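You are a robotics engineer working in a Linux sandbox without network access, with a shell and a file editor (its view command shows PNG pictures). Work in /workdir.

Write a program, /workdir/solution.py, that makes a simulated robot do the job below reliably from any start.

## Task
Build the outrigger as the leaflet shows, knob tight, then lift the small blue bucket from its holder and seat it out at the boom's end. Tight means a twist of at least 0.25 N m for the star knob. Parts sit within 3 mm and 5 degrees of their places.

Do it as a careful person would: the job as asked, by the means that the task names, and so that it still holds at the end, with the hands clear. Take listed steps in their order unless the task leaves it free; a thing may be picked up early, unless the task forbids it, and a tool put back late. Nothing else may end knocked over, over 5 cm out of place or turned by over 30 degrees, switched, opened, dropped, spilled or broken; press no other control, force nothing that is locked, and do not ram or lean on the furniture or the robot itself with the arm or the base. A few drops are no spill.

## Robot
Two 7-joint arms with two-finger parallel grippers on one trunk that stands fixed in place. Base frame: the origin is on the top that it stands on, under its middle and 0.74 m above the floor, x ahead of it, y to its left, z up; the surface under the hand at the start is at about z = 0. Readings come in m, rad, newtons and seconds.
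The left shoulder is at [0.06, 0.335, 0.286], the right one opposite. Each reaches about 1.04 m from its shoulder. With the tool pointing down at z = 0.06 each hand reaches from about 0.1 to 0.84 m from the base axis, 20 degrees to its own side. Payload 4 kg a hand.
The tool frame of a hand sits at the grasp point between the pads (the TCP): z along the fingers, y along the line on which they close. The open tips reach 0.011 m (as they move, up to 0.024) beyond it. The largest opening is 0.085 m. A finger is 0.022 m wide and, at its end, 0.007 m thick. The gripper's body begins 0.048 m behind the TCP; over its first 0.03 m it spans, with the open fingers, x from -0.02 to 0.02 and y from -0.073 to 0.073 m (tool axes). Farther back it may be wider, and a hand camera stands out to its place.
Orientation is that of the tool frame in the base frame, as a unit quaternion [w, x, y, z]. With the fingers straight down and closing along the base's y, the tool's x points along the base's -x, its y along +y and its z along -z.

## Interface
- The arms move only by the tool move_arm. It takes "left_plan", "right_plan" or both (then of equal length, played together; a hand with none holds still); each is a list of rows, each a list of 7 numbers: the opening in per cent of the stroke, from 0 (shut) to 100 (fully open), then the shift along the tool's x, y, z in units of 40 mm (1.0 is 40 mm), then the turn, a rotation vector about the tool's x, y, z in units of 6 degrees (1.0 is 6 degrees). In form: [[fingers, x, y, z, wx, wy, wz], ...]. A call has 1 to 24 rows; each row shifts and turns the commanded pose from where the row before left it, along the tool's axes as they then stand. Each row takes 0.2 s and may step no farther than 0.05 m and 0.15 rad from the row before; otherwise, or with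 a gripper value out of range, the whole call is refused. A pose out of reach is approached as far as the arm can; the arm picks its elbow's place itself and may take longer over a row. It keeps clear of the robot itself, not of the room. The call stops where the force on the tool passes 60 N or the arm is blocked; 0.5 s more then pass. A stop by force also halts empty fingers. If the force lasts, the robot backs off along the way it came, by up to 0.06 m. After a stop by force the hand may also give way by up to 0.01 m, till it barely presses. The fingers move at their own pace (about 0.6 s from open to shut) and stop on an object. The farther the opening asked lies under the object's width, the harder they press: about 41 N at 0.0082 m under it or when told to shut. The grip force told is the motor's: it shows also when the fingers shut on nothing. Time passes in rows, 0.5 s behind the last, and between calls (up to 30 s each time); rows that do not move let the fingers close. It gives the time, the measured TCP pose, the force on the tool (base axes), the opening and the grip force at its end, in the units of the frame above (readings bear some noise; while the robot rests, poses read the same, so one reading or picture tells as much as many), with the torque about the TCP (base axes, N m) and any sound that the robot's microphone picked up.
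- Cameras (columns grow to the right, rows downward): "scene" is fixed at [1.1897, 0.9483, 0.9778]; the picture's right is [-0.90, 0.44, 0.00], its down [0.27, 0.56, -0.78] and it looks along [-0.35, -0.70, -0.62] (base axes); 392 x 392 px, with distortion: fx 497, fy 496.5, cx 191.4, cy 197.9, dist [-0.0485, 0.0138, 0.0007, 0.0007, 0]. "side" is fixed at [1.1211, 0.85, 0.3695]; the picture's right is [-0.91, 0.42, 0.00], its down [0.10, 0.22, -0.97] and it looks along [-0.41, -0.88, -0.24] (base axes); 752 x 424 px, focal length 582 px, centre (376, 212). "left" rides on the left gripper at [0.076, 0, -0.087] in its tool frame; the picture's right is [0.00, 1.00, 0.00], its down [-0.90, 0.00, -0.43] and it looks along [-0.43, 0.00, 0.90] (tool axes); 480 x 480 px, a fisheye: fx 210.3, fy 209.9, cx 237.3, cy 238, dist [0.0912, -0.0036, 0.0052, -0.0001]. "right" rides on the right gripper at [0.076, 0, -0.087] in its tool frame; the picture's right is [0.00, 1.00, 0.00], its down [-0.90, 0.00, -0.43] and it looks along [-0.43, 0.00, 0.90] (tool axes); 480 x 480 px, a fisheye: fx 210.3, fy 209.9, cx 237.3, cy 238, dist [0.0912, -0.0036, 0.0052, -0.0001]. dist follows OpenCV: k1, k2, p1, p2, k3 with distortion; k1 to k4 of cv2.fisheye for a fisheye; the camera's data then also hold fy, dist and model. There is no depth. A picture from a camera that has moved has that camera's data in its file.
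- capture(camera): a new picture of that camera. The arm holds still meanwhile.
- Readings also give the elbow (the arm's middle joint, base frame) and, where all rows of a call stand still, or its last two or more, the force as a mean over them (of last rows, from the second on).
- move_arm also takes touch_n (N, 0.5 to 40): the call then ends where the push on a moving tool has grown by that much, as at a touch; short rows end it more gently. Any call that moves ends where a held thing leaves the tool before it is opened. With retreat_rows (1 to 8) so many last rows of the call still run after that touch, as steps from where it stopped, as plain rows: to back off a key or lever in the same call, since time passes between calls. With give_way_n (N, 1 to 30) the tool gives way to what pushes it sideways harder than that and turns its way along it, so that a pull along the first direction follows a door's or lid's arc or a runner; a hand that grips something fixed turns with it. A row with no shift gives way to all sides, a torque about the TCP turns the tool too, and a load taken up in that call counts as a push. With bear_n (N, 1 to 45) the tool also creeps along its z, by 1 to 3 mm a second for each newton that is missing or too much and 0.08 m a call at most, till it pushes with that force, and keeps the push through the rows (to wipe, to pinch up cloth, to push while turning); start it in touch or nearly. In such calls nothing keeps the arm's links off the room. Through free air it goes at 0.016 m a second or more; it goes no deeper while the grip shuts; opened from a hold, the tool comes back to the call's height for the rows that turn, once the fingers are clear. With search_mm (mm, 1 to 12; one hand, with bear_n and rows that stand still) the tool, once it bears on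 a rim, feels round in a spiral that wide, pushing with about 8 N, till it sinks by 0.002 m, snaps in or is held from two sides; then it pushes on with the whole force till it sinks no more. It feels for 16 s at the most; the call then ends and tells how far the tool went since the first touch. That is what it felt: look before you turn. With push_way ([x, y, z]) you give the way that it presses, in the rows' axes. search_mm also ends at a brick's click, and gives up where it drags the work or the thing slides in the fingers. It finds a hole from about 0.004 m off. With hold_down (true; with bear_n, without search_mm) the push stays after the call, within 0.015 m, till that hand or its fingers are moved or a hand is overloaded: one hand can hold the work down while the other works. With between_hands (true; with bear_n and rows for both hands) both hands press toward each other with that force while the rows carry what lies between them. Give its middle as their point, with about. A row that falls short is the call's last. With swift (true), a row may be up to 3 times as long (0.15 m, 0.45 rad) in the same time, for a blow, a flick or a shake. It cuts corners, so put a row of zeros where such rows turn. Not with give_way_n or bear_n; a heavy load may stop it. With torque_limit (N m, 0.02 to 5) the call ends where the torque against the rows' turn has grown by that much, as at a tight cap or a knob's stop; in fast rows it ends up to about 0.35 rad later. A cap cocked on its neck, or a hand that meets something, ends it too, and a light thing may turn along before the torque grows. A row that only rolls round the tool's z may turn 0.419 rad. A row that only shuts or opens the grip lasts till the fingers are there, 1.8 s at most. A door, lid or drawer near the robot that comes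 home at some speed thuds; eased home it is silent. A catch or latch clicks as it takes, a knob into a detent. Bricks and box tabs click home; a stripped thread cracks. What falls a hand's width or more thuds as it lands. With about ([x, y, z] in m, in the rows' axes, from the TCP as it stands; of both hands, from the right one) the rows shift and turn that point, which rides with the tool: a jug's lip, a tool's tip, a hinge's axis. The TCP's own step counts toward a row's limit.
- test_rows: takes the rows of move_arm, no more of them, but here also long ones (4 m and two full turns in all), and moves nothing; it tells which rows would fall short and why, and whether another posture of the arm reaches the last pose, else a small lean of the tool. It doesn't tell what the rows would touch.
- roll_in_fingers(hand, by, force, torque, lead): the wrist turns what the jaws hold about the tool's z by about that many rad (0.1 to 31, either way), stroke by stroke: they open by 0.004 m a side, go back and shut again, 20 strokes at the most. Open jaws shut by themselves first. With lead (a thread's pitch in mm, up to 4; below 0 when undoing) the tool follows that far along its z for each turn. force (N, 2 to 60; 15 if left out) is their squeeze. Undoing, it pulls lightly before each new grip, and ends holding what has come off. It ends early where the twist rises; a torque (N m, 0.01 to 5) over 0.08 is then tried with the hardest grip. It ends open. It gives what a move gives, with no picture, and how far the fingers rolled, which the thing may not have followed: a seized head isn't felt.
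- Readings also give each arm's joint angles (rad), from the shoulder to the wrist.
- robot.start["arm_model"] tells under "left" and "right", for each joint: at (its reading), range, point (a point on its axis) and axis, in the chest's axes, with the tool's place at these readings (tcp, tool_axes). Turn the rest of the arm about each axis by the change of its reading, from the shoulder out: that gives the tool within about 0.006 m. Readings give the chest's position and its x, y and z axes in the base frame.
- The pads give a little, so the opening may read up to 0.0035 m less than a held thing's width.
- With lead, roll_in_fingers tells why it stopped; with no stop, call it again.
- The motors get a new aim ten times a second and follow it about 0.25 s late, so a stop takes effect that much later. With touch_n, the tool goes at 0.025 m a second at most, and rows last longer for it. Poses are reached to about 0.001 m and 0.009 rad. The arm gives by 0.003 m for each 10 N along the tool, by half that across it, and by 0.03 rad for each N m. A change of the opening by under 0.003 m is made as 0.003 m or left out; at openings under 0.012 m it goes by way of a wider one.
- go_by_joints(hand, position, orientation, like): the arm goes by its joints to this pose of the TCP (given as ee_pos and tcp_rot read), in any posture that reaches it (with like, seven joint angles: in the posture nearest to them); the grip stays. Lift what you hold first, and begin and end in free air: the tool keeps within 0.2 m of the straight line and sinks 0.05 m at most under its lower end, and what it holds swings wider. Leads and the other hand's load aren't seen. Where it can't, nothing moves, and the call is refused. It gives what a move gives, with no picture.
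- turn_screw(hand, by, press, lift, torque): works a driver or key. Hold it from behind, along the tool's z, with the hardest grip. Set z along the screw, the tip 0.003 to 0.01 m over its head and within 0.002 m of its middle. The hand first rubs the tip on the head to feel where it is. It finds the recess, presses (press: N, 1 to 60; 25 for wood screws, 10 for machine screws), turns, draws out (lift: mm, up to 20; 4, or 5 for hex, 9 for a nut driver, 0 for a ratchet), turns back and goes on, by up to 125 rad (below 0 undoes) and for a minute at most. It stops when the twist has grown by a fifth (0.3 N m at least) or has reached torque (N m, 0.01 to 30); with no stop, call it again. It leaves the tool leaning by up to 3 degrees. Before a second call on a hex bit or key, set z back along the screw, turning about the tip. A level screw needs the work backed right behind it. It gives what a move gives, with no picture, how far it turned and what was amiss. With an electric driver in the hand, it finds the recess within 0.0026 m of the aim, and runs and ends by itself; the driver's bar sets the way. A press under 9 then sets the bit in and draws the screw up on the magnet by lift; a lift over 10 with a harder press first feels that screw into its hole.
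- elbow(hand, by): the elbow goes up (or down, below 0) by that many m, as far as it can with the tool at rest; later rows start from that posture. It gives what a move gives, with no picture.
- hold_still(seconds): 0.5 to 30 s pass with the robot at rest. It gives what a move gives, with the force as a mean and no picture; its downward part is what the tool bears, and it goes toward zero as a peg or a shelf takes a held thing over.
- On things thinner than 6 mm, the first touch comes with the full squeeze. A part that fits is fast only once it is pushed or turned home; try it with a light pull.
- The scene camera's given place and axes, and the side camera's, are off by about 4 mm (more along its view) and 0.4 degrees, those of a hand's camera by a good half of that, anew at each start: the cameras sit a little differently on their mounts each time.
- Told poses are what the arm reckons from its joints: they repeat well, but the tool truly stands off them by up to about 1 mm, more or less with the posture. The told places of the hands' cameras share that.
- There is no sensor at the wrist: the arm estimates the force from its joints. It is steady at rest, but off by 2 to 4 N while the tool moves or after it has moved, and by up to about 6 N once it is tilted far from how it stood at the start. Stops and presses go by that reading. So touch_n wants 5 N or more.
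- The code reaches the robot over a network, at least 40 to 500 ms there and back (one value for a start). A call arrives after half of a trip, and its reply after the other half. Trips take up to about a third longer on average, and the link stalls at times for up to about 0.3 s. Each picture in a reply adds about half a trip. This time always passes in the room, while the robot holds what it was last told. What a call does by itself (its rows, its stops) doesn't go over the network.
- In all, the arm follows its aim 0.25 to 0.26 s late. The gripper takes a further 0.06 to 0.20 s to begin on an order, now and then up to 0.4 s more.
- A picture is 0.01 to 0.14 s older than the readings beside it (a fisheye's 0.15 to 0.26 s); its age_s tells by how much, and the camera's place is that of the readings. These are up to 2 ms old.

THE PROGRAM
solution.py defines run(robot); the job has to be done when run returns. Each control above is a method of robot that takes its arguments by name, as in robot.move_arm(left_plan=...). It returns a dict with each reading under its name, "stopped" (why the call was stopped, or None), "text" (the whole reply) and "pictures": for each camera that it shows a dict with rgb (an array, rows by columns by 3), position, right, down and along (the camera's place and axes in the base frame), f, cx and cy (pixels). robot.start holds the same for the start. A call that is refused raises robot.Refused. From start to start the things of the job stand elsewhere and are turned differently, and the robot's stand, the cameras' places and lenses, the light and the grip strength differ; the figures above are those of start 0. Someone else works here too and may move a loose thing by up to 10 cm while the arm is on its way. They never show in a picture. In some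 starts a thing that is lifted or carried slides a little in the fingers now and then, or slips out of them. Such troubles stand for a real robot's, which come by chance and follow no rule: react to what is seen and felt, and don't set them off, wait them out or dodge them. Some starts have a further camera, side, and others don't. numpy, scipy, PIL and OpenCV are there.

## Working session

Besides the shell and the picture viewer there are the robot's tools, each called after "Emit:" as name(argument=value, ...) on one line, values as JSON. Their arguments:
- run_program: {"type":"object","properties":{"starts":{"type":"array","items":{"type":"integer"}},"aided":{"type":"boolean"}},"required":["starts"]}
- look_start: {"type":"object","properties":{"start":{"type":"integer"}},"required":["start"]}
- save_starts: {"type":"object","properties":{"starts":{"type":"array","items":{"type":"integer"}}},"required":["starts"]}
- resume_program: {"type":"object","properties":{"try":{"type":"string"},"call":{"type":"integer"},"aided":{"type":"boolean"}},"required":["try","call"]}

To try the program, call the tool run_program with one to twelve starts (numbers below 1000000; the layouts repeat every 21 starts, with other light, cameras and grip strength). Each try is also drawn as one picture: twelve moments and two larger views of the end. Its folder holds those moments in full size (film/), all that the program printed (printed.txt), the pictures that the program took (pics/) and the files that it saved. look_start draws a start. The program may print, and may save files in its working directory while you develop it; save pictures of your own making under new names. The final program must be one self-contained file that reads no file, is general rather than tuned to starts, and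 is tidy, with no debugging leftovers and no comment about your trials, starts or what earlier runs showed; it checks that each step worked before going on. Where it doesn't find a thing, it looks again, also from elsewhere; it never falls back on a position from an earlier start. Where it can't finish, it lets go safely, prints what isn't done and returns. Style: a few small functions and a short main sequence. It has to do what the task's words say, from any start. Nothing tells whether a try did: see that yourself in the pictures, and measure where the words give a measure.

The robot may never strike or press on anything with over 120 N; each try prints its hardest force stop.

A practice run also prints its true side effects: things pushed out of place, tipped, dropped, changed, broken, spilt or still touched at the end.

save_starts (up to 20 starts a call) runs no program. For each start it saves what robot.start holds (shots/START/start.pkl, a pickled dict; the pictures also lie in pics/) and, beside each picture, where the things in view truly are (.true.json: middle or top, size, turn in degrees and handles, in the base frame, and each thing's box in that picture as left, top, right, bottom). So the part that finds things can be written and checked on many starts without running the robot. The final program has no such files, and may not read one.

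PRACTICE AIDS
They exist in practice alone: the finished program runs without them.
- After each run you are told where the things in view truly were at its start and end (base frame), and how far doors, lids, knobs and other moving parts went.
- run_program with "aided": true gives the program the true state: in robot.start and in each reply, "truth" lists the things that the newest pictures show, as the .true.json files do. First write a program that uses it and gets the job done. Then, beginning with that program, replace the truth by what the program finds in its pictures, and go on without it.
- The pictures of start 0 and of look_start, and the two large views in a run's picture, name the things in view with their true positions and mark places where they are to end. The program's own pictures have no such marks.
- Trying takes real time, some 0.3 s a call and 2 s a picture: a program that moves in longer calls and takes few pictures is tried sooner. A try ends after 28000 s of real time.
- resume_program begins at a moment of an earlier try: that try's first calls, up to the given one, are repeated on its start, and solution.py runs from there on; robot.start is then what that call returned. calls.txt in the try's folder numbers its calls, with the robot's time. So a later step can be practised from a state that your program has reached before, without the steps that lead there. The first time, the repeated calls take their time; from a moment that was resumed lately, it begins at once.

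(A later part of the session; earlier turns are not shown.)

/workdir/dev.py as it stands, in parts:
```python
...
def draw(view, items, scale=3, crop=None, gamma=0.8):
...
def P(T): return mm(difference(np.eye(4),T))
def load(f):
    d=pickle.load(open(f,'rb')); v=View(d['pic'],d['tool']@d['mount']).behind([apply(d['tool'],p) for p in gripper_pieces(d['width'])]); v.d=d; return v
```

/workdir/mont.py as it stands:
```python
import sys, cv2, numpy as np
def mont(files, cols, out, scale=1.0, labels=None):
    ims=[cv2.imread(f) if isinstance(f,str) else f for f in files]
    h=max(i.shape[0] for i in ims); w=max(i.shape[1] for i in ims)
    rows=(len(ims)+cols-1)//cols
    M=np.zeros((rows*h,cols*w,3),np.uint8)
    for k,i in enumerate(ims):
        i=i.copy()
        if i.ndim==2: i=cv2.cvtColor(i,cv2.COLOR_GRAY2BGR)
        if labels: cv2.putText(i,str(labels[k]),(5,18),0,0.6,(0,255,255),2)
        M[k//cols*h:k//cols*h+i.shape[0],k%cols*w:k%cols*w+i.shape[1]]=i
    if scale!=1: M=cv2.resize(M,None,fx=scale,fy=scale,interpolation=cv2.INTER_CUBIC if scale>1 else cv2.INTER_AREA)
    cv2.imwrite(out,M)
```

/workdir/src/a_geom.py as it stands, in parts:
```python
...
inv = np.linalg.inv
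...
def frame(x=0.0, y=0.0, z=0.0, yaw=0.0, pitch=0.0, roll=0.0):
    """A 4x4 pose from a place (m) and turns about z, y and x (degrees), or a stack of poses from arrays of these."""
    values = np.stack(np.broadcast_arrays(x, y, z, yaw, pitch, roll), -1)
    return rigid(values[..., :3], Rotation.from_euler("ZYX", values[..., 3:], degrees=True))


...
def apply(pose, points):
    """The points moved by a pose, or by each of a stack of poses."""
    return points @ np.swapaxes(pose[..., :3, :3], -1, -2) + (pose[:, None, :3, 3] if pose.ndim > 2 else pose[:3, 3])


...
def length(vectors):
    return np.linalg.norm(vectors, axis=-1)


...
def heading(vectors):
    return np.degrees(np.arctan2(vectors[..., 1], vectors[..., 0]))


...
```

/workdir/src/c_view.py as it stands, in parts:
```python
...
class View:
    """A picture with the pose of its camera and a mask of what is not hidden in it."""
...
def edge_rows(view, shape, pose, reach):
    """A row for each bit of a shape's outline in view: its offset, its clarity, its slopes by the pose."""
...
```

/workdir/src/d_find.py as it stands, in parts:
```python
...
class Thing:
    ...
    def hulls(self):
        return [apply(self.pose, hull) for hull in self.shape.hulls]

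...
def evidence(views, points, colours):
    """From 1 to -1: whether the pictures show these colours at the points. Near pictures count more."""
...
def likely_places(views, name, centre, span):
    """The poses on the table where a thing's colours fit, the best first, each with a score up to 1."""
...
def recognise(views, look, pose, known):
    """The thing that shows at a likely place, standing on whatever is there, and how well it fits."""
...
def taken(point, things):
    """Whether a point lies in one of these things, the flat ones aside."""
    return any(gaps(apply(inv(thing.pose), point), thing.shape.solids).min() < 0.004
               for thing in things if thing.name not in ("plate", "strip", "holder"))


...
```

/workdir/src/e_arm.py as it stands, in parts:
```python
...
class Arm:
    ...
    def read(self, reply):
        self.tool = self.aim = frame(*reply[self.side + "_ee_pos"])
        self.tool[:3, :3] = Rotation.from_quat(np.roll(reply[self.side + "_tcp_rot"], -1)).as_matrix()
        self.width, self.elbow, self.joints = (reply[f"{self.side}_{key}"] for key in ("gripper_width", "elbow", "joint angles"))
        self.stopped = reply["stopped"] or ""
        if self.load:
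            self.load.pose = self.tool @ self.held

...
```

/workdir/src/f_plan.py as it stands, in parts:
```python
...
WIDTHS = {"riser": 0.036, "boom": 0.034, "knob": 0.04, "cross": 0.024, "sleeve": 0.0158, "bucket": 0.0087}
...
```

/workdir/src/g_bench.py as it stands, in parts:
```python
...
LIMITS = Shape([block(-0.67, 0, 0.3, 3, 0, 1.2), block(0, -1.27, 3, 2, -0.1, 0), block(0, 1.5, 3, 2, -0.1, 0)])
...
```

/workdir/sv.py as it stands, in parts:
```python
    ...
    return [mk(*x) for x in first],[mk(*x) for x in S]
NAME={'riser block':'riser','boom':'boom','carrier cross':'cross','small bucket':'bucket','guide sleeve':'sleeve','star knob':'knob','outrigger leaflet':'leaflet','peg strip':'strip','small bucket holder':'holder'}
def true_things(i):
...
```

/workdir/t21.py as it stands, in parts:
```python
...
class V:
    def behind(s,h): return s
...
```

```bash
cd /workdir; python3 - <<'E'
import glob,re,numpy as np
np.set_printoptions(precision=1,suppress=True,linewidth=200)
R=[]
pat=re.compile(r"#\d+ t\d+ move_arm (\{.*?\}) p\[([^\]]*)\] F\[([^\]]*)\] w([\d.]+)(.*)")
for d in sorted(glob.glob('runs/04*_start*/log.txt')+glob.glob('runs/03[89]*_start*/log.txt')):
    L=open(d).read().split('\n'); cur='?'
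    for i,l in enumerate(L[:-3]):
        m=re.match(r'hold\[\d+\] (\w+)',l)
        if m: cur=m.group(1)
        ms=[pat.search(x) for x in L[i:i+3]]
        if all(ms) and "_plan': 4}" in ms[1].group(1) and float(ms[1].group(4))>float(ms[0].group(4))+10 and "_plan': 7}" in ms[2].group(1):
            p=[np.array(m.group(2).split(),float) for m in ms]; F=np.array(ms[0].group(3).split(),float)
            kind='search' if 'search' in ms[0].group(1) else 'touch' if 'TOUCH' in ms[0].group(5) else 'ran' if 'touch_n' in ms[0].group(1) else 'plain'
            dev=p[2]-p[1]-(0,0,25)
            if abs(dev[2])<8 and np.hypot(*dev[:2])<13: R.append((cur,kind,F,p[1]-p[0],dev,d[5:-8]))
for kind in ('touch','ran','plain','search'):
  for name in ('riser','boom','knob','cross','sleeve','bucket'):
    S=[r for r in R if r[1]==kind and r[0]==name]
    if S:
        F=np.array([r[2] for r in S]); D=np.array([r[4] for r in S]); J=np.array([r[3] for r in S]); h=np.hypot(D[:,0],D[:,1])
        print(kind,name,len(S),'Fz',F[:,2].mean().round(1),'Fxy rms',np.sqrt((F[:,:2]**2).sum(1).mean()).round(1),'jump',np.abs(J).max(0),'dev xy 50/90/max',np.percentile(h,[50,90,100]),'dz',D[:,2].mean().round(1),'slope',(np.sum(F*D,0)/np.sum(F*F,0)).round(2).tolist())
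E
```

```text
touch riser 4 Fz -0.8 Fxy rms 1.5 jump [0.7 0.3 0.3] dev xy 50/90/max [0.3 0.5 0.6] dz 0.0 slope [0.28, -0.1, -0.13]
touch boom 4 Fz -1.2 Fxy rms 1.1 jump [0.1 0.1 0.1] dev xy 50/90/max [0.4 0.5 0.6] dz 0.1 slope [-0.07, 0.55, -0.06]
touch knob 2 Fz 2.6 Fxy rms 1.9 jump [0.  0.  0.1] dev xy 50/90/max [0.2 0.3 0.4] dz -0.0 slope [-0.1, -0.5, -0.02]
touch sleeve 4 Fz 1.8 Fxy rms 2.4 jump [0.2 0.2 0.2] dev xy 50/90/max [0.6 0.7 0.7] dz -0.3 slope [-0.17, -0.09, -0.13]
ran riser 47 Fz 0.9 Fxy rms 1.7 jump [0.8 1.1 1.3] dev xy 50/90/max [0.4 0.9 2. ] dz -0.7 slope [0.06, 0.03, -0.49]
ran boom 63 Fz -0.5 Fxy rms 1.9 jump [0.8 1.1 2.1] dev xy 50/90/max [0.4 0.8 1.7] dz -0.3 slope [-0.03, -0.02, -0.12]
ran knob 20 Fz 2.6 Fxy rms 2.6 jump [0.7 1.2 1.8] dev xy 50/90/max [0.5 0.8 1.4] dz -0.6 slope [-0.14, -0.04, -0.22]
ran cross 50 Fz 1.7 Fxy rms 2.4 jump [1.  1.1 1.3] dev xy 50/90/max [0.4 0.8 6.4] dz -0.3 slope [-0.1, -0.17, -0.31]
ran sleeve 222 Fz 2.1 Fxy rms 1.6 jump [0.9 1.  2.2] dev xy 50/90/max [0.4 0.7 1.2] dz -0.2 slope [-0.02, -0.01, -0.08]
ran bucket 47 Fz 1.2 Fxy rms 1.4 jump [0.5 0.6 1.3] dev xy 50/90/max [0.4 0.9 1. ] dz -0.2 slope [-0.04, 0.08, -0.06]
plain boom 46 Fz 6.9 Fxy rms 2.9 jump [1.4 1.4 0.5] dev xy 50/90/max [2.1 2.3 2.8] dz -4.1 slope [-0.26, -0.31, -0.58]
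search riser 7 Fz -0.7 Fxy rms 1.3 jump [0.3 0.1 0.1] dev xy 50/90/max [0.4 0.4 0.4] dz -0.2 slope [-0.05, 0.07, 0.02]
search boom 1 Fz 5.6 Fxy rms 6.2 jump [0.5 0.1 0.1] dev xy 50/90/max [1.6 1.6 1.6] dz -4.7 slope [-0.1, -0.34, -0.84]
search knob 23 Fz 2.8 Fxy rms 5.5 jump [0.1 0.2 0.1] dev xy 50/90/max [ 0.4  4.6 10.8] dz -1.0 slope [-0.3, -0.66, -0.42]
search cross 3 Fz -0.1 Fxy rms 1.8 jump [0.1 0.  0.1] dev xy 50/90/max [0.3 0.5 0.6] dz 0.0 slope [0.12, -0.0, -0.3]
```

```bash
cd /workdir; ls runs/043_start4038/survey*.pkl | wc -l; grep "^survey" runs/043_start4038/log.txt | grep -o "^survey [0-9]* views\|leaflet [^;]*" | paste - - ; cat > t94.py <<'E'
from dev import *
def loadsv(f):
    plate,things,vs=pickle.load(open(f,'rb')); V=[]
    for p,T,c in vs:
        v=View(p,T); v.clear=np.float32(c); V.append(v)
    th=[]
    for n,T,s in things:
        t=Thing(n,T); t.seated=s; th.append(t)
    return plate,th,V
if __name__=='__main__':
    plate,th,V=loadsv('runs/043_start4038/survey03.pkl')
    old=[t for t in th if t.name=='leaflet'][0]
    built=[h for t in th if t.seated and t.name in WIDTHS for h in t.hulls()]; V=[v.behind(built) for v in V]
    known=[t for t in th if t.seated or t.name=='holder']
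    import itertools
    for k,(pose,score) in enumerate(itertools.islice(likely_places(V,'leaflet',apply(plate,np.array([0.12,0,0])),0.62),24)):
        t,share=recognise(V,'leaflet',pose,known); print(k,P(inv(plate)@pose)[[0,1,5]].round(),f'{score:.2f}',taken(pose[:3,3],known),P(inv(plate)@t.pose)[[0,1,5]].round(),f'{share:.2f}')
    t,share=recognise(V,'leaflet',old.pose,known); print('old',P(inv(plate)@t.pose)[[0,1,5]].round(),share)
    mont([draw(v,[('leaflet',old.pose)],1) for v in V],3,'v/m.png',0.9)
E
python3 t94.py
```

```text
13
survey 5 views	leaflet [-2, 198, 0, -1]
survey 5 views	leaflet [-2, 198, 0, -1]
survey 5 views	leaflet [-113, 310, 0, -91]
survey 5 views	leaflet [-113, 310, 0, -91]
survey 5 views	leaflet [-118, 313, 0, -90]
survey 7 views	leaflet [-5, 207, 0, 2]
survey 5 views	leaflet [-117, 313, 0, -90]
survey 4 views	leaflet [-117, 312, 0, -90]
survey 4 views	leaflet [-117, 313, 0, -90]
survey 5 views	leaflet [-8, 229, 0, 5]
survey 8 views	leaflet [-8, 230, 0, 5]
0 [ 160.  284. -106.] 0.43 False [161. 281.  73.] 0.23
1 [ -4. 188.  -2.] 0.36 False [ -2. 198.  -1.] 0.60
2 [200. 308.  82.] 0.34 False [183. 321.  79.] 0.14
3 [ 52. 188.   2.] 0.34 False [ -1. 198.  -1.] 0.51
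4 [-136.  200.  170.] 0.34 False [-144.  201.   -1.] 0.32
5 [200. 260.  82.] 0.33 False [184. 271.  83.] 0.07
6 [-184.  208.  166.] 0.32 False [-192.  194.  170.] 0.19
7 [-120.  308.  -90.] 0.31 False [-113.  310.  -91.] 0.81
8 [-232.  220.  162.] 0.30 False [-229.  241.  -22.] 0.14
9 [-284. -332.    6.] 0.30 False [-343. -359. -180.] 0.68
10 [-80. 188. 170.] 0.30 False [-88. 177. 172.] 0.22
11 [-372. -352. -178.] 0.29 False [-390. -359.  180.] 0.72
12 [-324. -356.    2.] 0.29 False [-354. -359.  180.] 0.70
13 [-76. 288.  70.] 0.27 False [-113.  296.  -91.] 0.72
14 [ 92. 376. 178.] 0.27 False [ 65. 366.  -0.] 0.15
15 [100. 188.   2.] 0.27 False [105. 198.  -1.] 0.20
16 [-240. -316. -174.] 0.26 False [-235. -359. -180.] 0.61
17 [-412. -328. -178.] 0.25 False [-418. -359.  180.] 0.82
18 [ 140.  376. -178.] 0.25 False [153. 383.   4.] 0.11
19 [ 68. 268. 130.] 0.25 False [ 59. 276. -52.] 0.12
20 [-340. -312. -178.] 0.25 False [-319. -314. -166.] 0.07
21 [ 180.  352. -106.] 0.24 False [ 184.  361. -107.] 0.23
22 [732. 320.  10.] 0.23 False [ 723.  317. -165.] 0.46
23 [ 120.  308. -122.] 0.23 False [ 143.  350. -122.] 0.09
old [ -2. 198.  -1.] 0.6045627376425855
```

View /workdir/v/m.png

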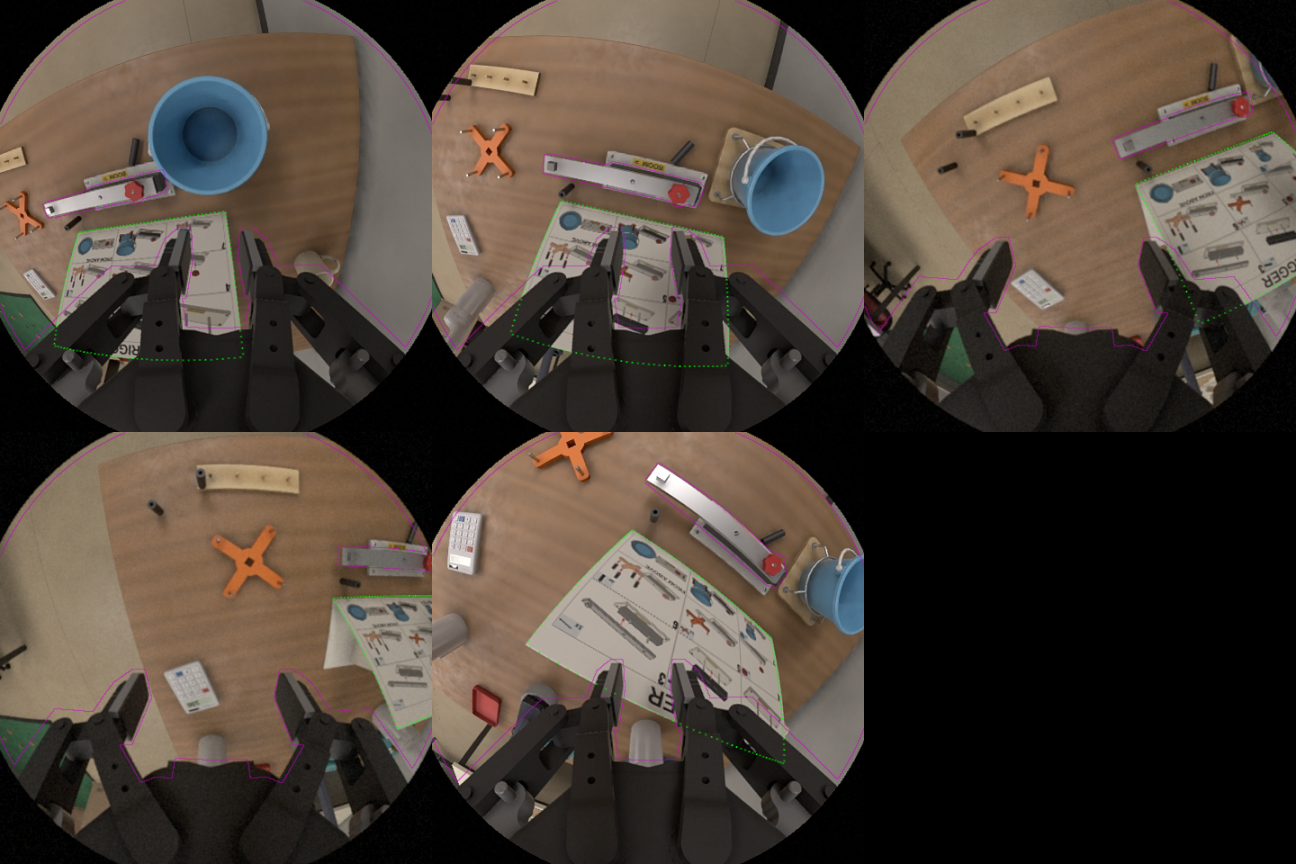

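```bash
cd /workdir; cat > t95.py <<'E'
from t94 import *
import json, itertools
TR={}
for f in glob.glob('shots/*/pics/*.true.json'):
    S=int(f.split('/')[1].replace('start',''))
    for t in json.load(open(f))['things']:
        if t['name']=='outrigger leaflet': TR[S%21]=t
fs=[f for f in sorted(glob.glob('runs/03[2-9]*/survey*.pkl')+glob.glob('runs/04*/survey*.pkl'))]
fs=[f for f in fs if f.endswith(('01.pkl','02.pkl','03.pkl','05.pkl'))]
part=int(sys.argv[1]); print(len(fs),len(TR)); out=[]
SHEET=apply(frame(y=-0.0965,roll=60),np.array([(x,y,0) for x in np.linspace(-.2,.2,21) for y in np.linspace(.01,.294,15)]))
for f in fs[part::2]:
    S=int(f.split('/')[1].split('start')[1]); tr=TR[S%21]
    plate,th,V=loadsv(f)
    if len(V)<2: continue
    built=[h for t in th if t.seated and t.name in WIDTHS for h in t.hulls()]; V=[v.behind(built) for v in V]
    known=[t for t in th if t.seated or t.name=='holder']+[Thing('limits',plate,LIMITS)]
    C=[]
    places=(p for p in likely_places(V,'leaflet',apply(plate,np.array([0.12,0,0])),0.62) if not taken(p[0][:3,3],known))
    for k,(pose,score) in enumerate(itertools.islice(places,16)):
        t,share=recognise(V,'leaflet',pose,known)
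        rows=np.vstack([edge_rows(v,t.shape,t.pose,1.5) for v in V]); inl=(rows[:,1]>.1)&(abs(rows[:,0])<1)
        ok=length(t.pose[:2,3]-tr['centre'][:2])<.035 and abs((heading(t.pose[:3,0])-tr['yaw']+90)%180-90)<10
        C.append((ok,score,share,inl.mean() if len(inl) else 0,inl.sum(),evidence(V,apply(t.pose,SHEET),'pale').mean(),P(inv(plate)@t.pose)[[0,1,5]]))
    out.append((f,C))
pickle.dump(out,open(f'v/leaf{part}.pkl','wb'))
E
export OMP_NUM_THREADS=1 OPENBLAS_NUM_THREADS=1; (timeout 570 python3 t95.py 0 & timeout 570 python3 t95.py 1; wait); ls -la v/leaf*
```

```text
174 21
174 21
-rw-r--r-- 1 agent agent 204599 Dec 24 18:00 v/leaf0.pkl
-rw-r--r-- 1 agent agent 206975 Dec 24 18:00 v/leaf1.pkl
```

```bash
cd /workdir; python3 - <<'E'
import pickle,numpy as np
np.set_printoptions(precision=2,suppress=True)
D=pickle.load(open('v/leaf0.pkl','rb'))+pickle.load(open('v/leaf1.pkl','rb'))
print(len(D),'no true cand',[f[5:] for f,C in D if not any(c[0] for c in C)])
rules={'now':lambda c:c[1]*c[2],'all':lambda c:c[1]*c[3],'count':lambda c:c[4],'count*share':lambda c:c[4]*c[3],'count*score':lambda c:c[4]*c[1],'count*col':lambda c:c[4]*max(c[5],0),'share*col':lambda c:c[3]*max(c[5],0),'share3*col':lambda c:c[2]*max(c[5],0),'score*share3*col':lambda c:c[1]*c[2]*max(c[5],0)}
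for n,r in rules.items():
    m=[(max([r(c) for c in C if c[0]],default=0)/(max([r(c) for c in C if not c[0]],default=0)+1e-6),f[5:]) for f,C in D if any(c[0] for c in C)]
    m.sort(); print(n,np.array([x for x,_ in m[:10]]),m[0][1])
T=np.array([max([c[:6] for c in C if c[0]],key=lambda c:c[4]) for f,C in D if any(c[0] for c in C)],float); print(np.percentile(T,[0,2,10,50],axis=0))
E
```

```text
173 no true cand []
now [0.85 0.9  0.91 0.94 0.94 1.07 1.14 1.14 1.2  1.2 ] 043_start4038/survey03.pkl
all [0.81 0.83 0.87 0.93 0.94 0.96 1.09 1.16 1.17 1.17] 038_start1021/survey01.pkl
count [0.54 0.65 1.07 1.21 1.22 1.22 1.22 1.23 1.27 1.27] 038_start1021/survey05.pkl
count*share [0.33 0.46 1.2  1.21 1.4  1.43 1.44 1.5  1.53 1.55] 038_start1021/survey05.pkl
count*score [0.73 0.76 1.1  1.13 1.13 1.14 1.15 1.16 1.18 1.19] 038_start1021/survey03.pkl
count*col [1.42 1.43 1.55 1.57 1.59 1.62 1.62 1.63 1.67 1.69] 032_start190/survey02.pkl
share*col [0.83 0.91 1.04 1.1  1.15 1.18 1.21 1.24 1.32 1.33] 038_start1021/survey05.pkl
share3*col [1.04 1.07 1.08 1.09 1.09 1.11 1.11 1.16 1.17 1.2 ] 040_start4010/survey03.pkl
score*share3*col [1.01 1.17 1.23 1.3  1.37 1.37 1.42 1.45 1.46 1.51] 043_start4037/survey02.pkl
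[[  1.     0.24   0.39   0.25 101.     0.37]
 [  1.     0.25   0.47   0.45 163.32   0.41]
 [  1.     0.27   0.57   0.68 180.2    0.49]
 [  1.     0.39   0.71   0.82 270.     0.58]]
```

```bash
cd /workdir && ls && cat src/d_find.py
```

```text
__pycache__
all21.sh
brief.sh
build.py
cam.py
chaos.py
cmpf.py
dev.py
e1.py
e2.py
ed.py
fitlib.py
grip0.npy
grip1.npy
grip2.npy
gripX.npy
gripX2.npy
he0_right.npy
ls_truth.py
mont.py
mounts.pkl
old
p.py
p1.py
p2.py
p3.py
pic.py
pics
plates.pkl
runs
shots
solution.py
src
start0
stub.py
stub_chaos.py
stub_mix.py
stub_off.py
sv.py
t1.py
t10.py
t11.py
t12.py
t13.py
t14.py
t15.py
t16.py
t17.py
t18.py
t19.py
t2.py
t20.py
t21.py
t22.py
t23.py
t24.py
t25.py
t26.py
t27.py
t28.py
t29.py
t3.py
t30.py
t31.py
t32.py
t33.py
t34.py
t35.py
t36.py
t37.py
t38.py
t39.py
t4.py
t40.py
t41.py
t42.py
t43.py
t44.py
t45.py
t46.py
t47.py
t48.py
t49.py
t5.py
t50.py
t51.py
t52.py
t53.py
t54.py
t55.py
t56.py
t6.py
t60.py
t61.py
t62.py
t63.py
t7.py
t70.py
t71.py
t72.py
t73.py
t74.py
t8.py
t80.py
t81.py
t82.py
t83.py
t84.py
t85.py
t86.py
t87.py
t88.py
t89.py
t9.py
t90.py
t91.py
t92.py
t93.py
t94.py
t95.py
topmap.py
truth.py
v
wrap.py
xarm.py
xlib.py
# ---------------------------------------------------------------- finding things

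CELL = 0.004
LYING = frame(-0.029, 0, 0.0079, pitch=90)
FLAT, FREE = (0.004, 0.004, 1e-6, 1e-6, 1e-6, 0.05), (0.01, 0.01, 0.01, 0.3, 0.3, 0.3)
# How things look from afar: their colours, the heights at which to slice them, the turns (degrees) to try.
LOOKS = {"plate": ("pale yellow", [0.0119], range(0, 180, 5)),
         "leaflet": ("pale", [0.001], range(0, 360, 4)),
         "bucket": ("blue", [0.1, 0.135], [0]),
         "strip": ("wood", [0.0099], range(0, 180, 5)),
         "cross": ("orange red", [0.01], range(0, 90, 6)),
         "knob": ("red", [0.012], [0]),
         "boom": ("pale dark", [0.01], range(0, 180, 3)),
         "riser": ("dark", [0.01, 0.028], range(0, 180, 5)),
         "sleeve": ("dark", [0.015, 0.03, 0.05], [0]),
         "lying sleeve": ("dark", [0.008], range(0, 180, 12))}

# What colours leave open: which way round a thing lies, how the knob's lobes stand, whether the bucket is in its holder.
GUESSES = {"boom": turns(2), "knob": turns(18)[:3], "bucket": [frame(z=0.014), frame()]}
# Coloured spots that tell how the bucket is turned: the handle, its hinges and the wall beside them.
MARKS = [("pale", HANDLE[:181:3]), ("pale", HANDLE[[-1, 181]]), ("blue", HANDLE[[-4, 184]])]


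class Thing:
    def __init__(self, name, pose, shape=None):
        self.name, self.pose, self.shape = name, pose, shape or SHAPES[name]
        self.seated = self.tumbled = False

    def hulls(self):
        return [apply(self.pose, hull) for hull in self.shape.hulls]

    def lies(self):
        return abs(self.pose[2, 2]) < 0.5 and not self.tumbled

    def attitude(self):
        """The pose, over the origin, in which the thing would rest on the side that is now most nearly down."""
        axis = abs(self.pose[2, :3]).argmax()
        pose = rigid(0 * UP, Rotation.align_vectors([UP], [self.pose[:3, axis] * np.sign(self.pose[2, axis])])[0]) @ self.pose
        middle = apply(pose, self.shape.solids[0, :3])
        return frame(-middle[0], -middle[1], -apply(pose, self.shape.skin)[:, 2].min()) @ pose

    def middle(self):
        return apply(self.pose, self.shape.solids[0, :3])

    def covers(self, point, margin=0.0):
        """Whether a point lies over or under the thing."""
        local = apply(inv(self.pose), point)
        return gaps(np.c_[np.tile(local[:2], (len(self.shape.solids), 1)), self.shape.solids[:, 2]], self.shape.solids).min() <= margin

    def refit(self, views, spread=FLAT, guesses=(np.eye(4),), **how):
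        """Corrects the place and the heading by the nearest pictures; gives the share of the outline that was found."""
        nearest, level = sorted(views, key=lambda view: apart(view.pose, self.pose))[:3], frame(*self.pose[:3, 3])
        outline = Moved(self.shape, inv(level) @ self.pose)
        level, share = best_fit(nearest, outline, [level @ guess for guess in guesses], spread, **how)
        self.pose = level @ outline.pose
        return share


def grid(centre, span):
    steps = CELL * np.arange(-round(span / CELL), round(span / CELL) + 1)
    return np.stack(np.meshgrid(centre[0] + steps, centre[1] + steps, [0.0], indexing="ij"), -1)[:, :, 0]


def evidence(views, points, colours):
    """From 1 to -1: whether the pictures show these colours at the points. Near pictures count more."""
    total, weights = 0 * points[..., 0], 1e4
    for view in views:
        pixels = view.pixels(points)
        weight = sample(view.clear, pixels) * (view.picture["f"] / length(points - view.pose[:3, 3])) ** 2
        total, weights = total + weight * sample(view.shows(colours), pixels), weights + weight
    return np.float32(total / weights)


@functools.cache
def stencil(shape, z, yaw):
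    """Weights that are positive inside a slice of a shape and negative just round it."""
    cells = apply(frame(z=z, yaw=-yaw), grid((0, 0), shape.radius + 0.02))
    gap = gaps(cells[:, :, None], shape.solids).min(2)
    inside, around = gap == 0, (gap > 0.004) & (gap < 0.016)
    return np.float32(inside / inside.sum() - around / around.sum()) / 2


def likely_places(views, name, centre, span):
    """The poses on the table where a thing's colours fit, the best first, each with a score up to 1."""
    colours, heights, yaws = LOOKS[name]
    cells = grid(centre, span)
    layers = [evidence(views, cells + z * UP, colours) for z in heights]
    scores = np.array([np.mean([cv2.filter2D(layer, -1, stencil(SHAPES[name], z, yaw), borderType=cv2.BORDER_CONSTANT)
                                for z, layer in zip(heights, layers)], 0) for yaw in yaws])
    best = scores.max(0)
    while best.max() > 0.2:
        cell = np.unravel_index(best.argmax(), best.shape)
        yield frame(*cells[cell], yaws[scores[:, cell[0], cell[1]].argmax()]), best[cell]
        best[length(cells - cells[cell]) < max(0.018, SHAPES[name].radius / 5)] = -1


def recognise(views, look, pose, known):
    """The thing that shows at a likely place, standing on whatever is there, and how well it fits."""
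    thing = Thing(look.split()[-1], pose @ LYING if look == "lying sleeve" else pose)
    if look == "leaflet":
        return thing, thing.refit(views, (0.02, 0.02, *FLAT[2:5], 0.1), turns(2), reaches=(16, 10, 6, 3, 2))
    floors = [other.shape.solids[0, 5] * 2 for other in known if other.name in ("plate", "strip") and other.covers(pose[:3, 3])]
    thing.pose = raised(thing.pose, max(floors, default=0))
    return thing, thing.refit(views, guesses=GUESSES.get(look, turns(1)))


def taken(point, things):
    """Whether a point lies in one of these things, the flat ones aside."""
    return any(gaps(apply(inv(thing.pose), point), thing.shape.solids).min() < 0.004
               for thing in things if thing.name not in ("plate", "strip", "holder"))


def candidates(views, name, centre, span, known):
    """(Score, thing) for all that looks like a thing of one kind round a centre, the best first."""
    found = []
    for look in [look for look in LOOKS if look.endswith(name)]:
        places = (place for place in likely_places(views, look, centre, span) if not taken(place[0][:3, 3], known))
        for pose, score in itertools.islice(places, {"leaflet": 16, "sleeve": 10}.get(look, 6)):
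            thing, share = recognise(views, look, pose, known)
            found.append((score * share, thing))
    return sorted(found, key=lambda pair: -pair[0])


def plate_in(views):
    """(Share of the outline found, plate) by its three best pictures, each fitted alone: the fixed cameras are some way off."""
    found = [(0.0, None)]
    for (pose, _), turn in itertools.product(itertools.islice(likely_places(views, "plate", (0.4, 0), 0.85), 8), turns(2)):
        fits = [(*fit([view], SHAPES["plate"], pose @ turn, FLAT), view) for view in views]
        fits = sorted(fits, key=lambda found: found[1])[-3:]
        nearest = min(fits, key=lambda found: apart(found[2].pose, pose))
        found.append((np.mean([share for _, share, _ in fits]), Thing("plate", nearest[0])))
    return max(found, key=lambda pair: pair[0])


def turn_to_handle(views, bucket):
    """Turns the bucket about its axis to where the pictures show its handle; what shows beside its mouth counts twice."""
    poses, beside = bucket.pose @ turns(360), [view.behind([apply(bucket.pose, circle(0, 0, 0.079, 0.135))]) for view in views]
    scores = sum(evidence(views, apply(poses, points), colours).mean(1) for colours, points in MARKS)
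    bucket.pose = poses[np.argmax(scores + evidence(beside, apply(poses, HANDLE[:181]), "pale").mean(1))]


# ---------------------------------------------------------------- finding a part that has fallen

@functools.cache
def surface(shape):
    """Points spread evenly over a shape's surface, and normals there as long as the area that they stand for."""
    def gap(points):
        return gaps(points[:, None], shape.solids).min(1)

    if shape is SHAPES["bucket"]:
        profile = apply(frame(roll=90), polygon([(0, 0), (0.055, 0), (0.078, 0.135), (0, 0.135)], 0, 0.012))
        points, normals = (profile[1:] + profile[:-1]) / 2, np.cross((0, 1, 0), np.diff(profile, axis=0))
        return np.vstack(apply(turns(16), points)), np.vstack(apply(turns(16), normals * points[:, :1]))
    cloud = RANDOM.uniform(shape.skin.min(0) - 0.001, shape.skin.max(0) + 0.001, (100000, 3))
    cloud, points, distances = cloud[abs(gap(cloud) - 0.0004) < 0.0004], np.zeros((0, 3)), np.inf
    while len(points) < 300:
        points = np.vstack([points, cloud[np.argmax(distances)]])
        distances = np.minimum(distances, length(cloud - points[-1]))
    return points, unit(np.transpose([gap(points + 1e-4 * axis) - gap(points) for axis in np.eye(3)]))


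def rough_poses(views, name, centre):
    """Poses of any attitude near a centre in which a part covers most of its colours: the ends of random uphill walks."""
    colours, (points, normals) = LOOKS[name][0], surface(SHAPES[name])
    images, middle = [view.shows(colours) * view.clear for view in views], points.mean(0)
    points, levers = points - middle, np.sqrt(points.var(0).sum() - points.var(0))
    ceiling, steepest = (0.2, -0.3) if name == "bucket" else (0.1, -1)

    def cover(poses):
        total, placed = 0, apply(poses, points)
        for view, image in zip(views, images):
            rays = apply(inv(poses), view.pose[None, :3, 3]) - points
            total += (sample(image, view.pixels(placed)) * (rays * normals).sum(2).clip(0) / length(rays) ** 3).mean(1)
        return total * (poses[:, 2, 3] < ceiling) * (poses[:, 2, 2] >= steepest) / (1 - 50 * placed[..., 2].min(1).clip(max=0))

    places = RANDOM.uniform((-0.2, -0.2, 0.005), (0.2, 0.2, ceiling), (30000, 3)) + centre * (1, 1, 0)
    places = places[np.argsort(-evidence(views, places, colours)[0])[:600]]
    poses = rigid(places, Rotation.random(len(places), random_state=RANDOM))
    scores = cover(poses)
    for stride in np.geomspace(0.02, 0.001, 200):
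        steps = RANDOM.normal(0, stride, (len(poses), 6)) * RANDOM.integers(0, 2, (len(poses), 6))
        tried = poses @ nudge(steps / np.r_[1, 1, 1, levers])
        gains = cover(tried) - scores
        poses[gains > 0], scores = tried[gains > 0], scores + gains.clip(0)
        best = np.argsort(-scores)[:max(int(0.97 * len(poses)), 16)]
        poses, scores = poses[best], scores[best]
    return poses @ frame(*-middle)


def likelihood(views, thing):
    """What speaks for a pose besides its outline: its colours, resting on the table, not sunk into it, the right way up."""
    skin, colours = apply(thing.pose, thing.shape.skin), evidence(views, apply(thing.pose, surface(thing.shape)[0]), LOOKS[thing.name][0])
    foot = np.float32(skin[skin[:, 2] < 0.004, :2])
    rests = len(foot) and cv2.pointPolygonTest(cv2.convexHull(foot), tuple(thing.middle()[:2]), True) > -0.003
    return 0.2 * colours.mean() + 0.05 * rests - 0.2 * (skin[:, 2].min() < -0.006) + 0.01 * thing.pose[2, 2]


def fallen(views, bare, guess):
    """(Share of the outline found, part) for the part that best fits pictures, near a guess and in whatever attitude.

    The bare pictures are the same ones with all masked that could be taken for the part."""
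    def fitted(pose):
        pose, share = fit(views, shape, pose, FREE, reaches=(10, 6, 4, 2.5, 1.5))
        return share, Thing(name, pose)

    def best(found):
        return max(found, key=lambda pair: pair[0] + likelihood(views, pair[1]))

    name, shape, middle = guess.name, guess.shape, frame(*guess.shape.solids[0, :3])
    spins, found = GUESSES["knob"] if name == "knob" else turns(2), []
    _, first = best(fitted(pose @ spin) for pose in [guess.pose, *rough_poses(bare, name, guess.middle())] for spin in spins)
    for roll, spin in itertools.product(range(0, 360, 30), spins):
        share, free = fitted(first.pose @ middle @ frame(roll=roll) @ spin @ inv(middle))
        level = Thing(name, frame(*free.middle()[:2]) @ free.attitude())
        free.tumbled, level.tumbled = free.pose[2, 2] < 0.999, level.pose[2, 2] < 0.5
        same = length(apply(free.pose, shape.skin) - apply(level.pose, shape.skin)).max() < 0.006
        found += [(share, free), (max(level.refit(views), share * same) + 0.05, level)]
    return best(found)
```

```bash
cd /workdir && cat src/c_view.py && cat t95.py && cat all21.sh
```

```text
# ---------------------------------------------------------------- pictures

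# Colours as logarithms of green, red / green and blue / green, each less that of the table top.
TONES = [("table", 0, 0, 0), ("table", -0.55, 0.02, -0.02), ("table", 0.1, -0.08, 0.1), ("floor", 0, -0.17, 0.03),
         ("dark", -0.4, -0.25, 0.27), ("dark", -1.2, -0.1, 0.13), ("pale", 0.4, -0.25, 0.27), ("pale", 0.8, -0.22, 0.2),
         ("red", -0.7, 0.8, 0.18), ("red", -0.2, 0.4, 0.2), ("orange", 0.1, 0.38, -0.33), ("orange", -0.5, 0.5, -0.4),
         ("blue", 0, -0.8, 0.57), ("yellow", 0.55, -0.1, -0.55), ("wood", 0.52, -0.1, 0)]


def table_tone(tones):
    """The table top's tone: the reddest of the browns that are common in a picture."""
    browns = tones[(abs(tones - (4.5, 0.26, -0.3)) < (1.0, 0.17, 0.22)).all(1)]
    if len(browns) < 100:
        return np.array([4.5, 0.27, -0.3])
    tone = np.median(browns[browns[:, 1] >= np.percentile(browns[:, 1], 85)], 0)
    for _ in range(6):
        tone = np.average(browns, 0, np.exp(-length((browns - tone) / (0.6, 0.04, 0.06)) ** 2))
    return tone


def sample(image, pixels, how=cv2.INTER_LINEAR):
    return cv2.remap(image, (pixels if pixels.ndim > 2 else pixels[None]).astype(np.float32), None, how)


class View:
    """A picture with the pose of its camera and a mask of what is not hidden in it."""

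    def __init__(self, picture, pose=None):
        self.picture, self.pose, self.labels = picture, pose, None
        self.rgb = cv2.GaussianBlur(picture["rgb"].astype(np.float32), (0, 0), 0.6)
        if pose is None:
            self.pose = np.eye(4)
            self.pose[:3] = np.array([picture[key] for key in ("right", "down", "along", "position")]).T
        rows, columns = np.indices(self.rgb.shape[:2])
        lens = 258 if picture.get("model") == "fisheye" else np.inf
        self.clear = np.float32(np.hypot(columns - picture["cx"], rows - picture["cy"]) < lens)

    def pixels(self, points):
        picture = self.picture
        x, y, z = np.moveaxis(apply(inv(self.pose), points), -1, 0)
        off = np.hypot(x, y) + 1e-9
        angle = np.arctan2(off, z)
        k = picture.get("dist", np.zeros(4))
        if picture.get("model") == "fisheye":
            radius = angle * np.polyval([*k[::-1], 1], np.minimum(angle, 1.5) ** 2)
        else:
            slope = np.tan(np.minimum(angle, 0.9))
            radius = slope * np.polyval([k[1], k[0], 1], slope ** 2)
        return np.stack([picture["f"] * x / off * radius + picture["cx"] - 0.5,
                         picture.get("fy", picture["f"]) * y / off * radius + picture["cy"] - 0.5], -1)

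    def behind(self, hulls):
        """A copy in which convex bodies, given by points on their edges, are masked."""
        view = copy.copy(self)
        view.clear = self.clear.copy()
        for points in hulls:
            hull = cv2.convexHull(self.pixels(points).round().astype(np.int32))
            cv2.fillConvexPoly(view.clear, hull, 0)
            cv2.polylines(view.clear, [hull], True, 0, 2)
        return view

    def within(self, loop):
        """A copy in which all that lies outside a loop of points is masked."""
        view = copy.copy(self)
        view.clear = self.clear * cv2.fillPoly(0 * self.clear, [self.pixels(loop).round().astype(np.int32)], 1)
        return view

    def shows(self, colours):
        """An image that is 1 where the picture has one of these colours and -1 elsewhere."""
        if self.labels is None:
            red, green, blue = np.moveaxis(np.log(self.rgb + 2), -1, 0)
            tones = np.dstack([green, red - green, blue - green])
            tones -= table_tone(tones[self.clear > 0][::7])
            self.labels = np.argmin([((tones - np.float32(tone[1:])) ** 2) @ np.float32([0.09, 1, 1]) for tone in TONES], 0)
        return np.float32([1 if tone[0] in colours else -1 for tone in TONES])[self.labels]


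def edge_offsets(view, where, outward, tint, reach):
    """How many pixels outward of each point the picture's edge lies, and how clear it is (0 to 1)."""
    steps = np.arange(-reach - 1, reach + 1.1, 0.25)
    line = where[:, None] + steps[:, None] * outward[:, None]
    across = outward[:, None, ::-1] * (1, -1)
    rgb = abs(sum(sample(view.rgb, line + k * across, cv2.INTER_CUBIC) for k in (-1, 0, 1)) / 3)
    tinted = (np.dstack([rgb, np.log((rgb[..., 0] + 10) / (rgb[..., 1] + 10))]) * tint[:, None]).sum(2)
    light = rgb ** 2 / (2 * rgb.mean(1, keepdims=True) + 1)
    strength = np.where(tint.any(1)[:, None], tinted[:, :-4] - tinted[:, 4:], length(light[:, :-4] - light[:, 4:]))
    before, here, after = strength[:, :-2], strength[:, 1:-1], strength[:, 2:]
    peaks = np.where((here >= before) & (here > after), here, 0)
    best = np.arange(len(where)), np.argmax(np.minimum(peaks, 60) * np.exp(-(steps[3:-3] / reach) ** 2), 1)
    fine = 0.125 * (before - after)[best] / np.minimum((before - 2 * here + after)[best], -1e-3)
    return steps[3:-3][best[1]] + fine.clip(-0.25, 0.25), ((peaks[best] - 3) / 12).clip(0, 1)


def edge_rows(view, shape, pose, reach):
    """A row for each bit of a shape's outline in view: its offset, its clarity, its slopes by the pose."""
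    lines, tint = shape.outline(apply(inv(pose), view.pose[:3, 3]))
    ends = view.pixels(apply(pose, lines))
    shown = len(lines) and sample(view.clear, ends.mean(1))[0] > 0.99
    if not np.any(shown):
        return np.zeros((0, 8))
    lines, tint, ends = lines[shown], tint[shown], ends[shown]
    where, outward = ends.mean(1), unit(ends[:, 1] - ends[:, 0])[:, ::-1] * (-1, 1)
    moved = [view.pixels(apply(pose @ nudge(1e-5 * axis), lines)).mean(1) for axis in np.eye(6)]
    return np.column_stack([*edge_offsets(view, where, outward, tint, reach), ((moved - where) * outward).sum(2).T / 1e-5])


def fit(views, shape, pose, spread, reaches=(6, 4, 2.5, 1.5)):
    """Lays a shape's edges on those of pictures, from a pose known to within spread (m, rad).

    A seventh unknown takes up the part of a pixel by which blur swells or shrinks the whole outline.
    Gives the pose and the share of the outline in view that was found there."""
    step, spread = np.zeros(7), np.array([*spread, 0.4])
    for reach in reaches:
        rows = np.vstack([np.zeros((0, 8))] + [edge_rows(view, shape, pose @ nudge(step[:6]), reach) for view in views])
        if len(rows) < 15:
            return pose, 0.0
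        offset, clarity, slopes, change = rows[:, 0] - step[6], rows[:, 1], np.c_[rows[:, 2:], np.ones(len(rows))], np.zeros(7)
        for tolerance in np.array([1, 0.5, 0.3, 0.2, 0.2]) * reach:
            weight = 4 * clarity / (1 + ((offset - slopes @ change) / tolerance) ** 2)
            change = np.linalg.solve(slopes.T @ (slopes * weight[:, None]) + np.diag(spread ** -2),
                                     slopes.T @ (weight * offset) - step / spread ** 2)
        step += change
    return pose @ nudge(step[:6]), np.mean((clarity > 0.1) & (abs(offset - slopes @ change) < 0.7))


def best_fit(views, shape, guesses, spread, **how):
    return max((fit(views, shape, guess, spread, **how) for guess in guesses), key=lambda found: found[1])


def camera_mount(picture):
    """Where a hand's camera truly sits in the tool frame, from the open jaws in its picture."""
    guesses = [inv(CAMERA_MOUNT @ frame(x, y, z)) for x in (-0.004, 0, 0.004) for y in (-0.004, 0, 0.004) for z in np.arange(-3, 4) * 0.004]
    tool, share = best_fit([View(picture, np.eye(4))], Jaws(), guesses, [0.003] * 6, reaches=(9, 6, 4, 2.5, 1.5))
    return inv(tool) if share > 0.5 else CAMERA_MOUNT
from t94 import *
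import json, itertools
TR={}
for f in glob.glob('shots/*/pics/*.true.json'):
    S=int(f.split('/')[1].replace('start',''))
    for t in json.load(open(f))['things']:
        if t['name']=='outrigger leaflet': TR[S%21]=t
fs=[f for f in sorted(glob.glob('runs/03[2-9]*/survey*.pkl')+glob.glob('runs/04*/survey*.pkl'))]
fs=[f for f in fs if f.endswith(('01.pkl','02.pkl','03.pkl','05.pkl'))]
part=int(sys.argv[1]); print(len(fs),len(TR)); out=[]
SHEET=apply(frame(y=-0.0965,roll=60),np.array([(x,y,0) for x in np.linspace(-.2,.2,21) for y in np.linspace(.01,.294,15)]))
for f in fs[part::2]:
    S=int(f.split('/')[1].split('start')[1]); tr=TR[S%21]
    plate,th,V=loadsv(f)
    if len(V)<2: continue
    built=[h for t in th if t.seated and t.name in WIDTHS for h in t.hulls()]; V=[v.behind(built) for v in V]
    known=[t for t in th if t.seated or t.name=='holder']+[Thing('limits',plate,LIMITS)]
    C=[]
    places=(p for p in likely_places(V,'leaflet',apply(plate,np.array([0.12,0,0])),0.62) if not taken(p[0][:3,3],known))
    for k,(pose,score) in enumerate(itertools.islice(places,16)):
        t,share=recognise(V,'leaflet',pose,known)
        rows=np.vstack([edge_rows(v,t.shape,t.pose,1.5) for v in V]); inl=(rows[:,1]>.1)&(abs(rows[:,0])<1)
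        ok=length(t.pose[:2,3]-tr['centre'][:2])<.035 and abs((heading(t.pose[:3,0])-tr['yaw']+90)%180-90)<10
        C.append((ok,score,share,inl.mean() if len(inl) else 0,inl.sum(),evidence(V,apply(t.pose,SHEET),'pale').mean(),P(inv(plate)@t.pose)[[0,1,5]]))
    out.append((f,C))
pickle.dump(out,open(f'v/leaf{part}.pkl','wb'))
(python3 t21.py 0 1 2 3 4 5 6 7 8 9 10 > v/o1.txt 2>&1 &  python3 t21.py 11 12 13 14 15 16 17 18 19 20 > v/o2.txt 2>&1; wait); cat v/o1.txt v/o2.txt
```

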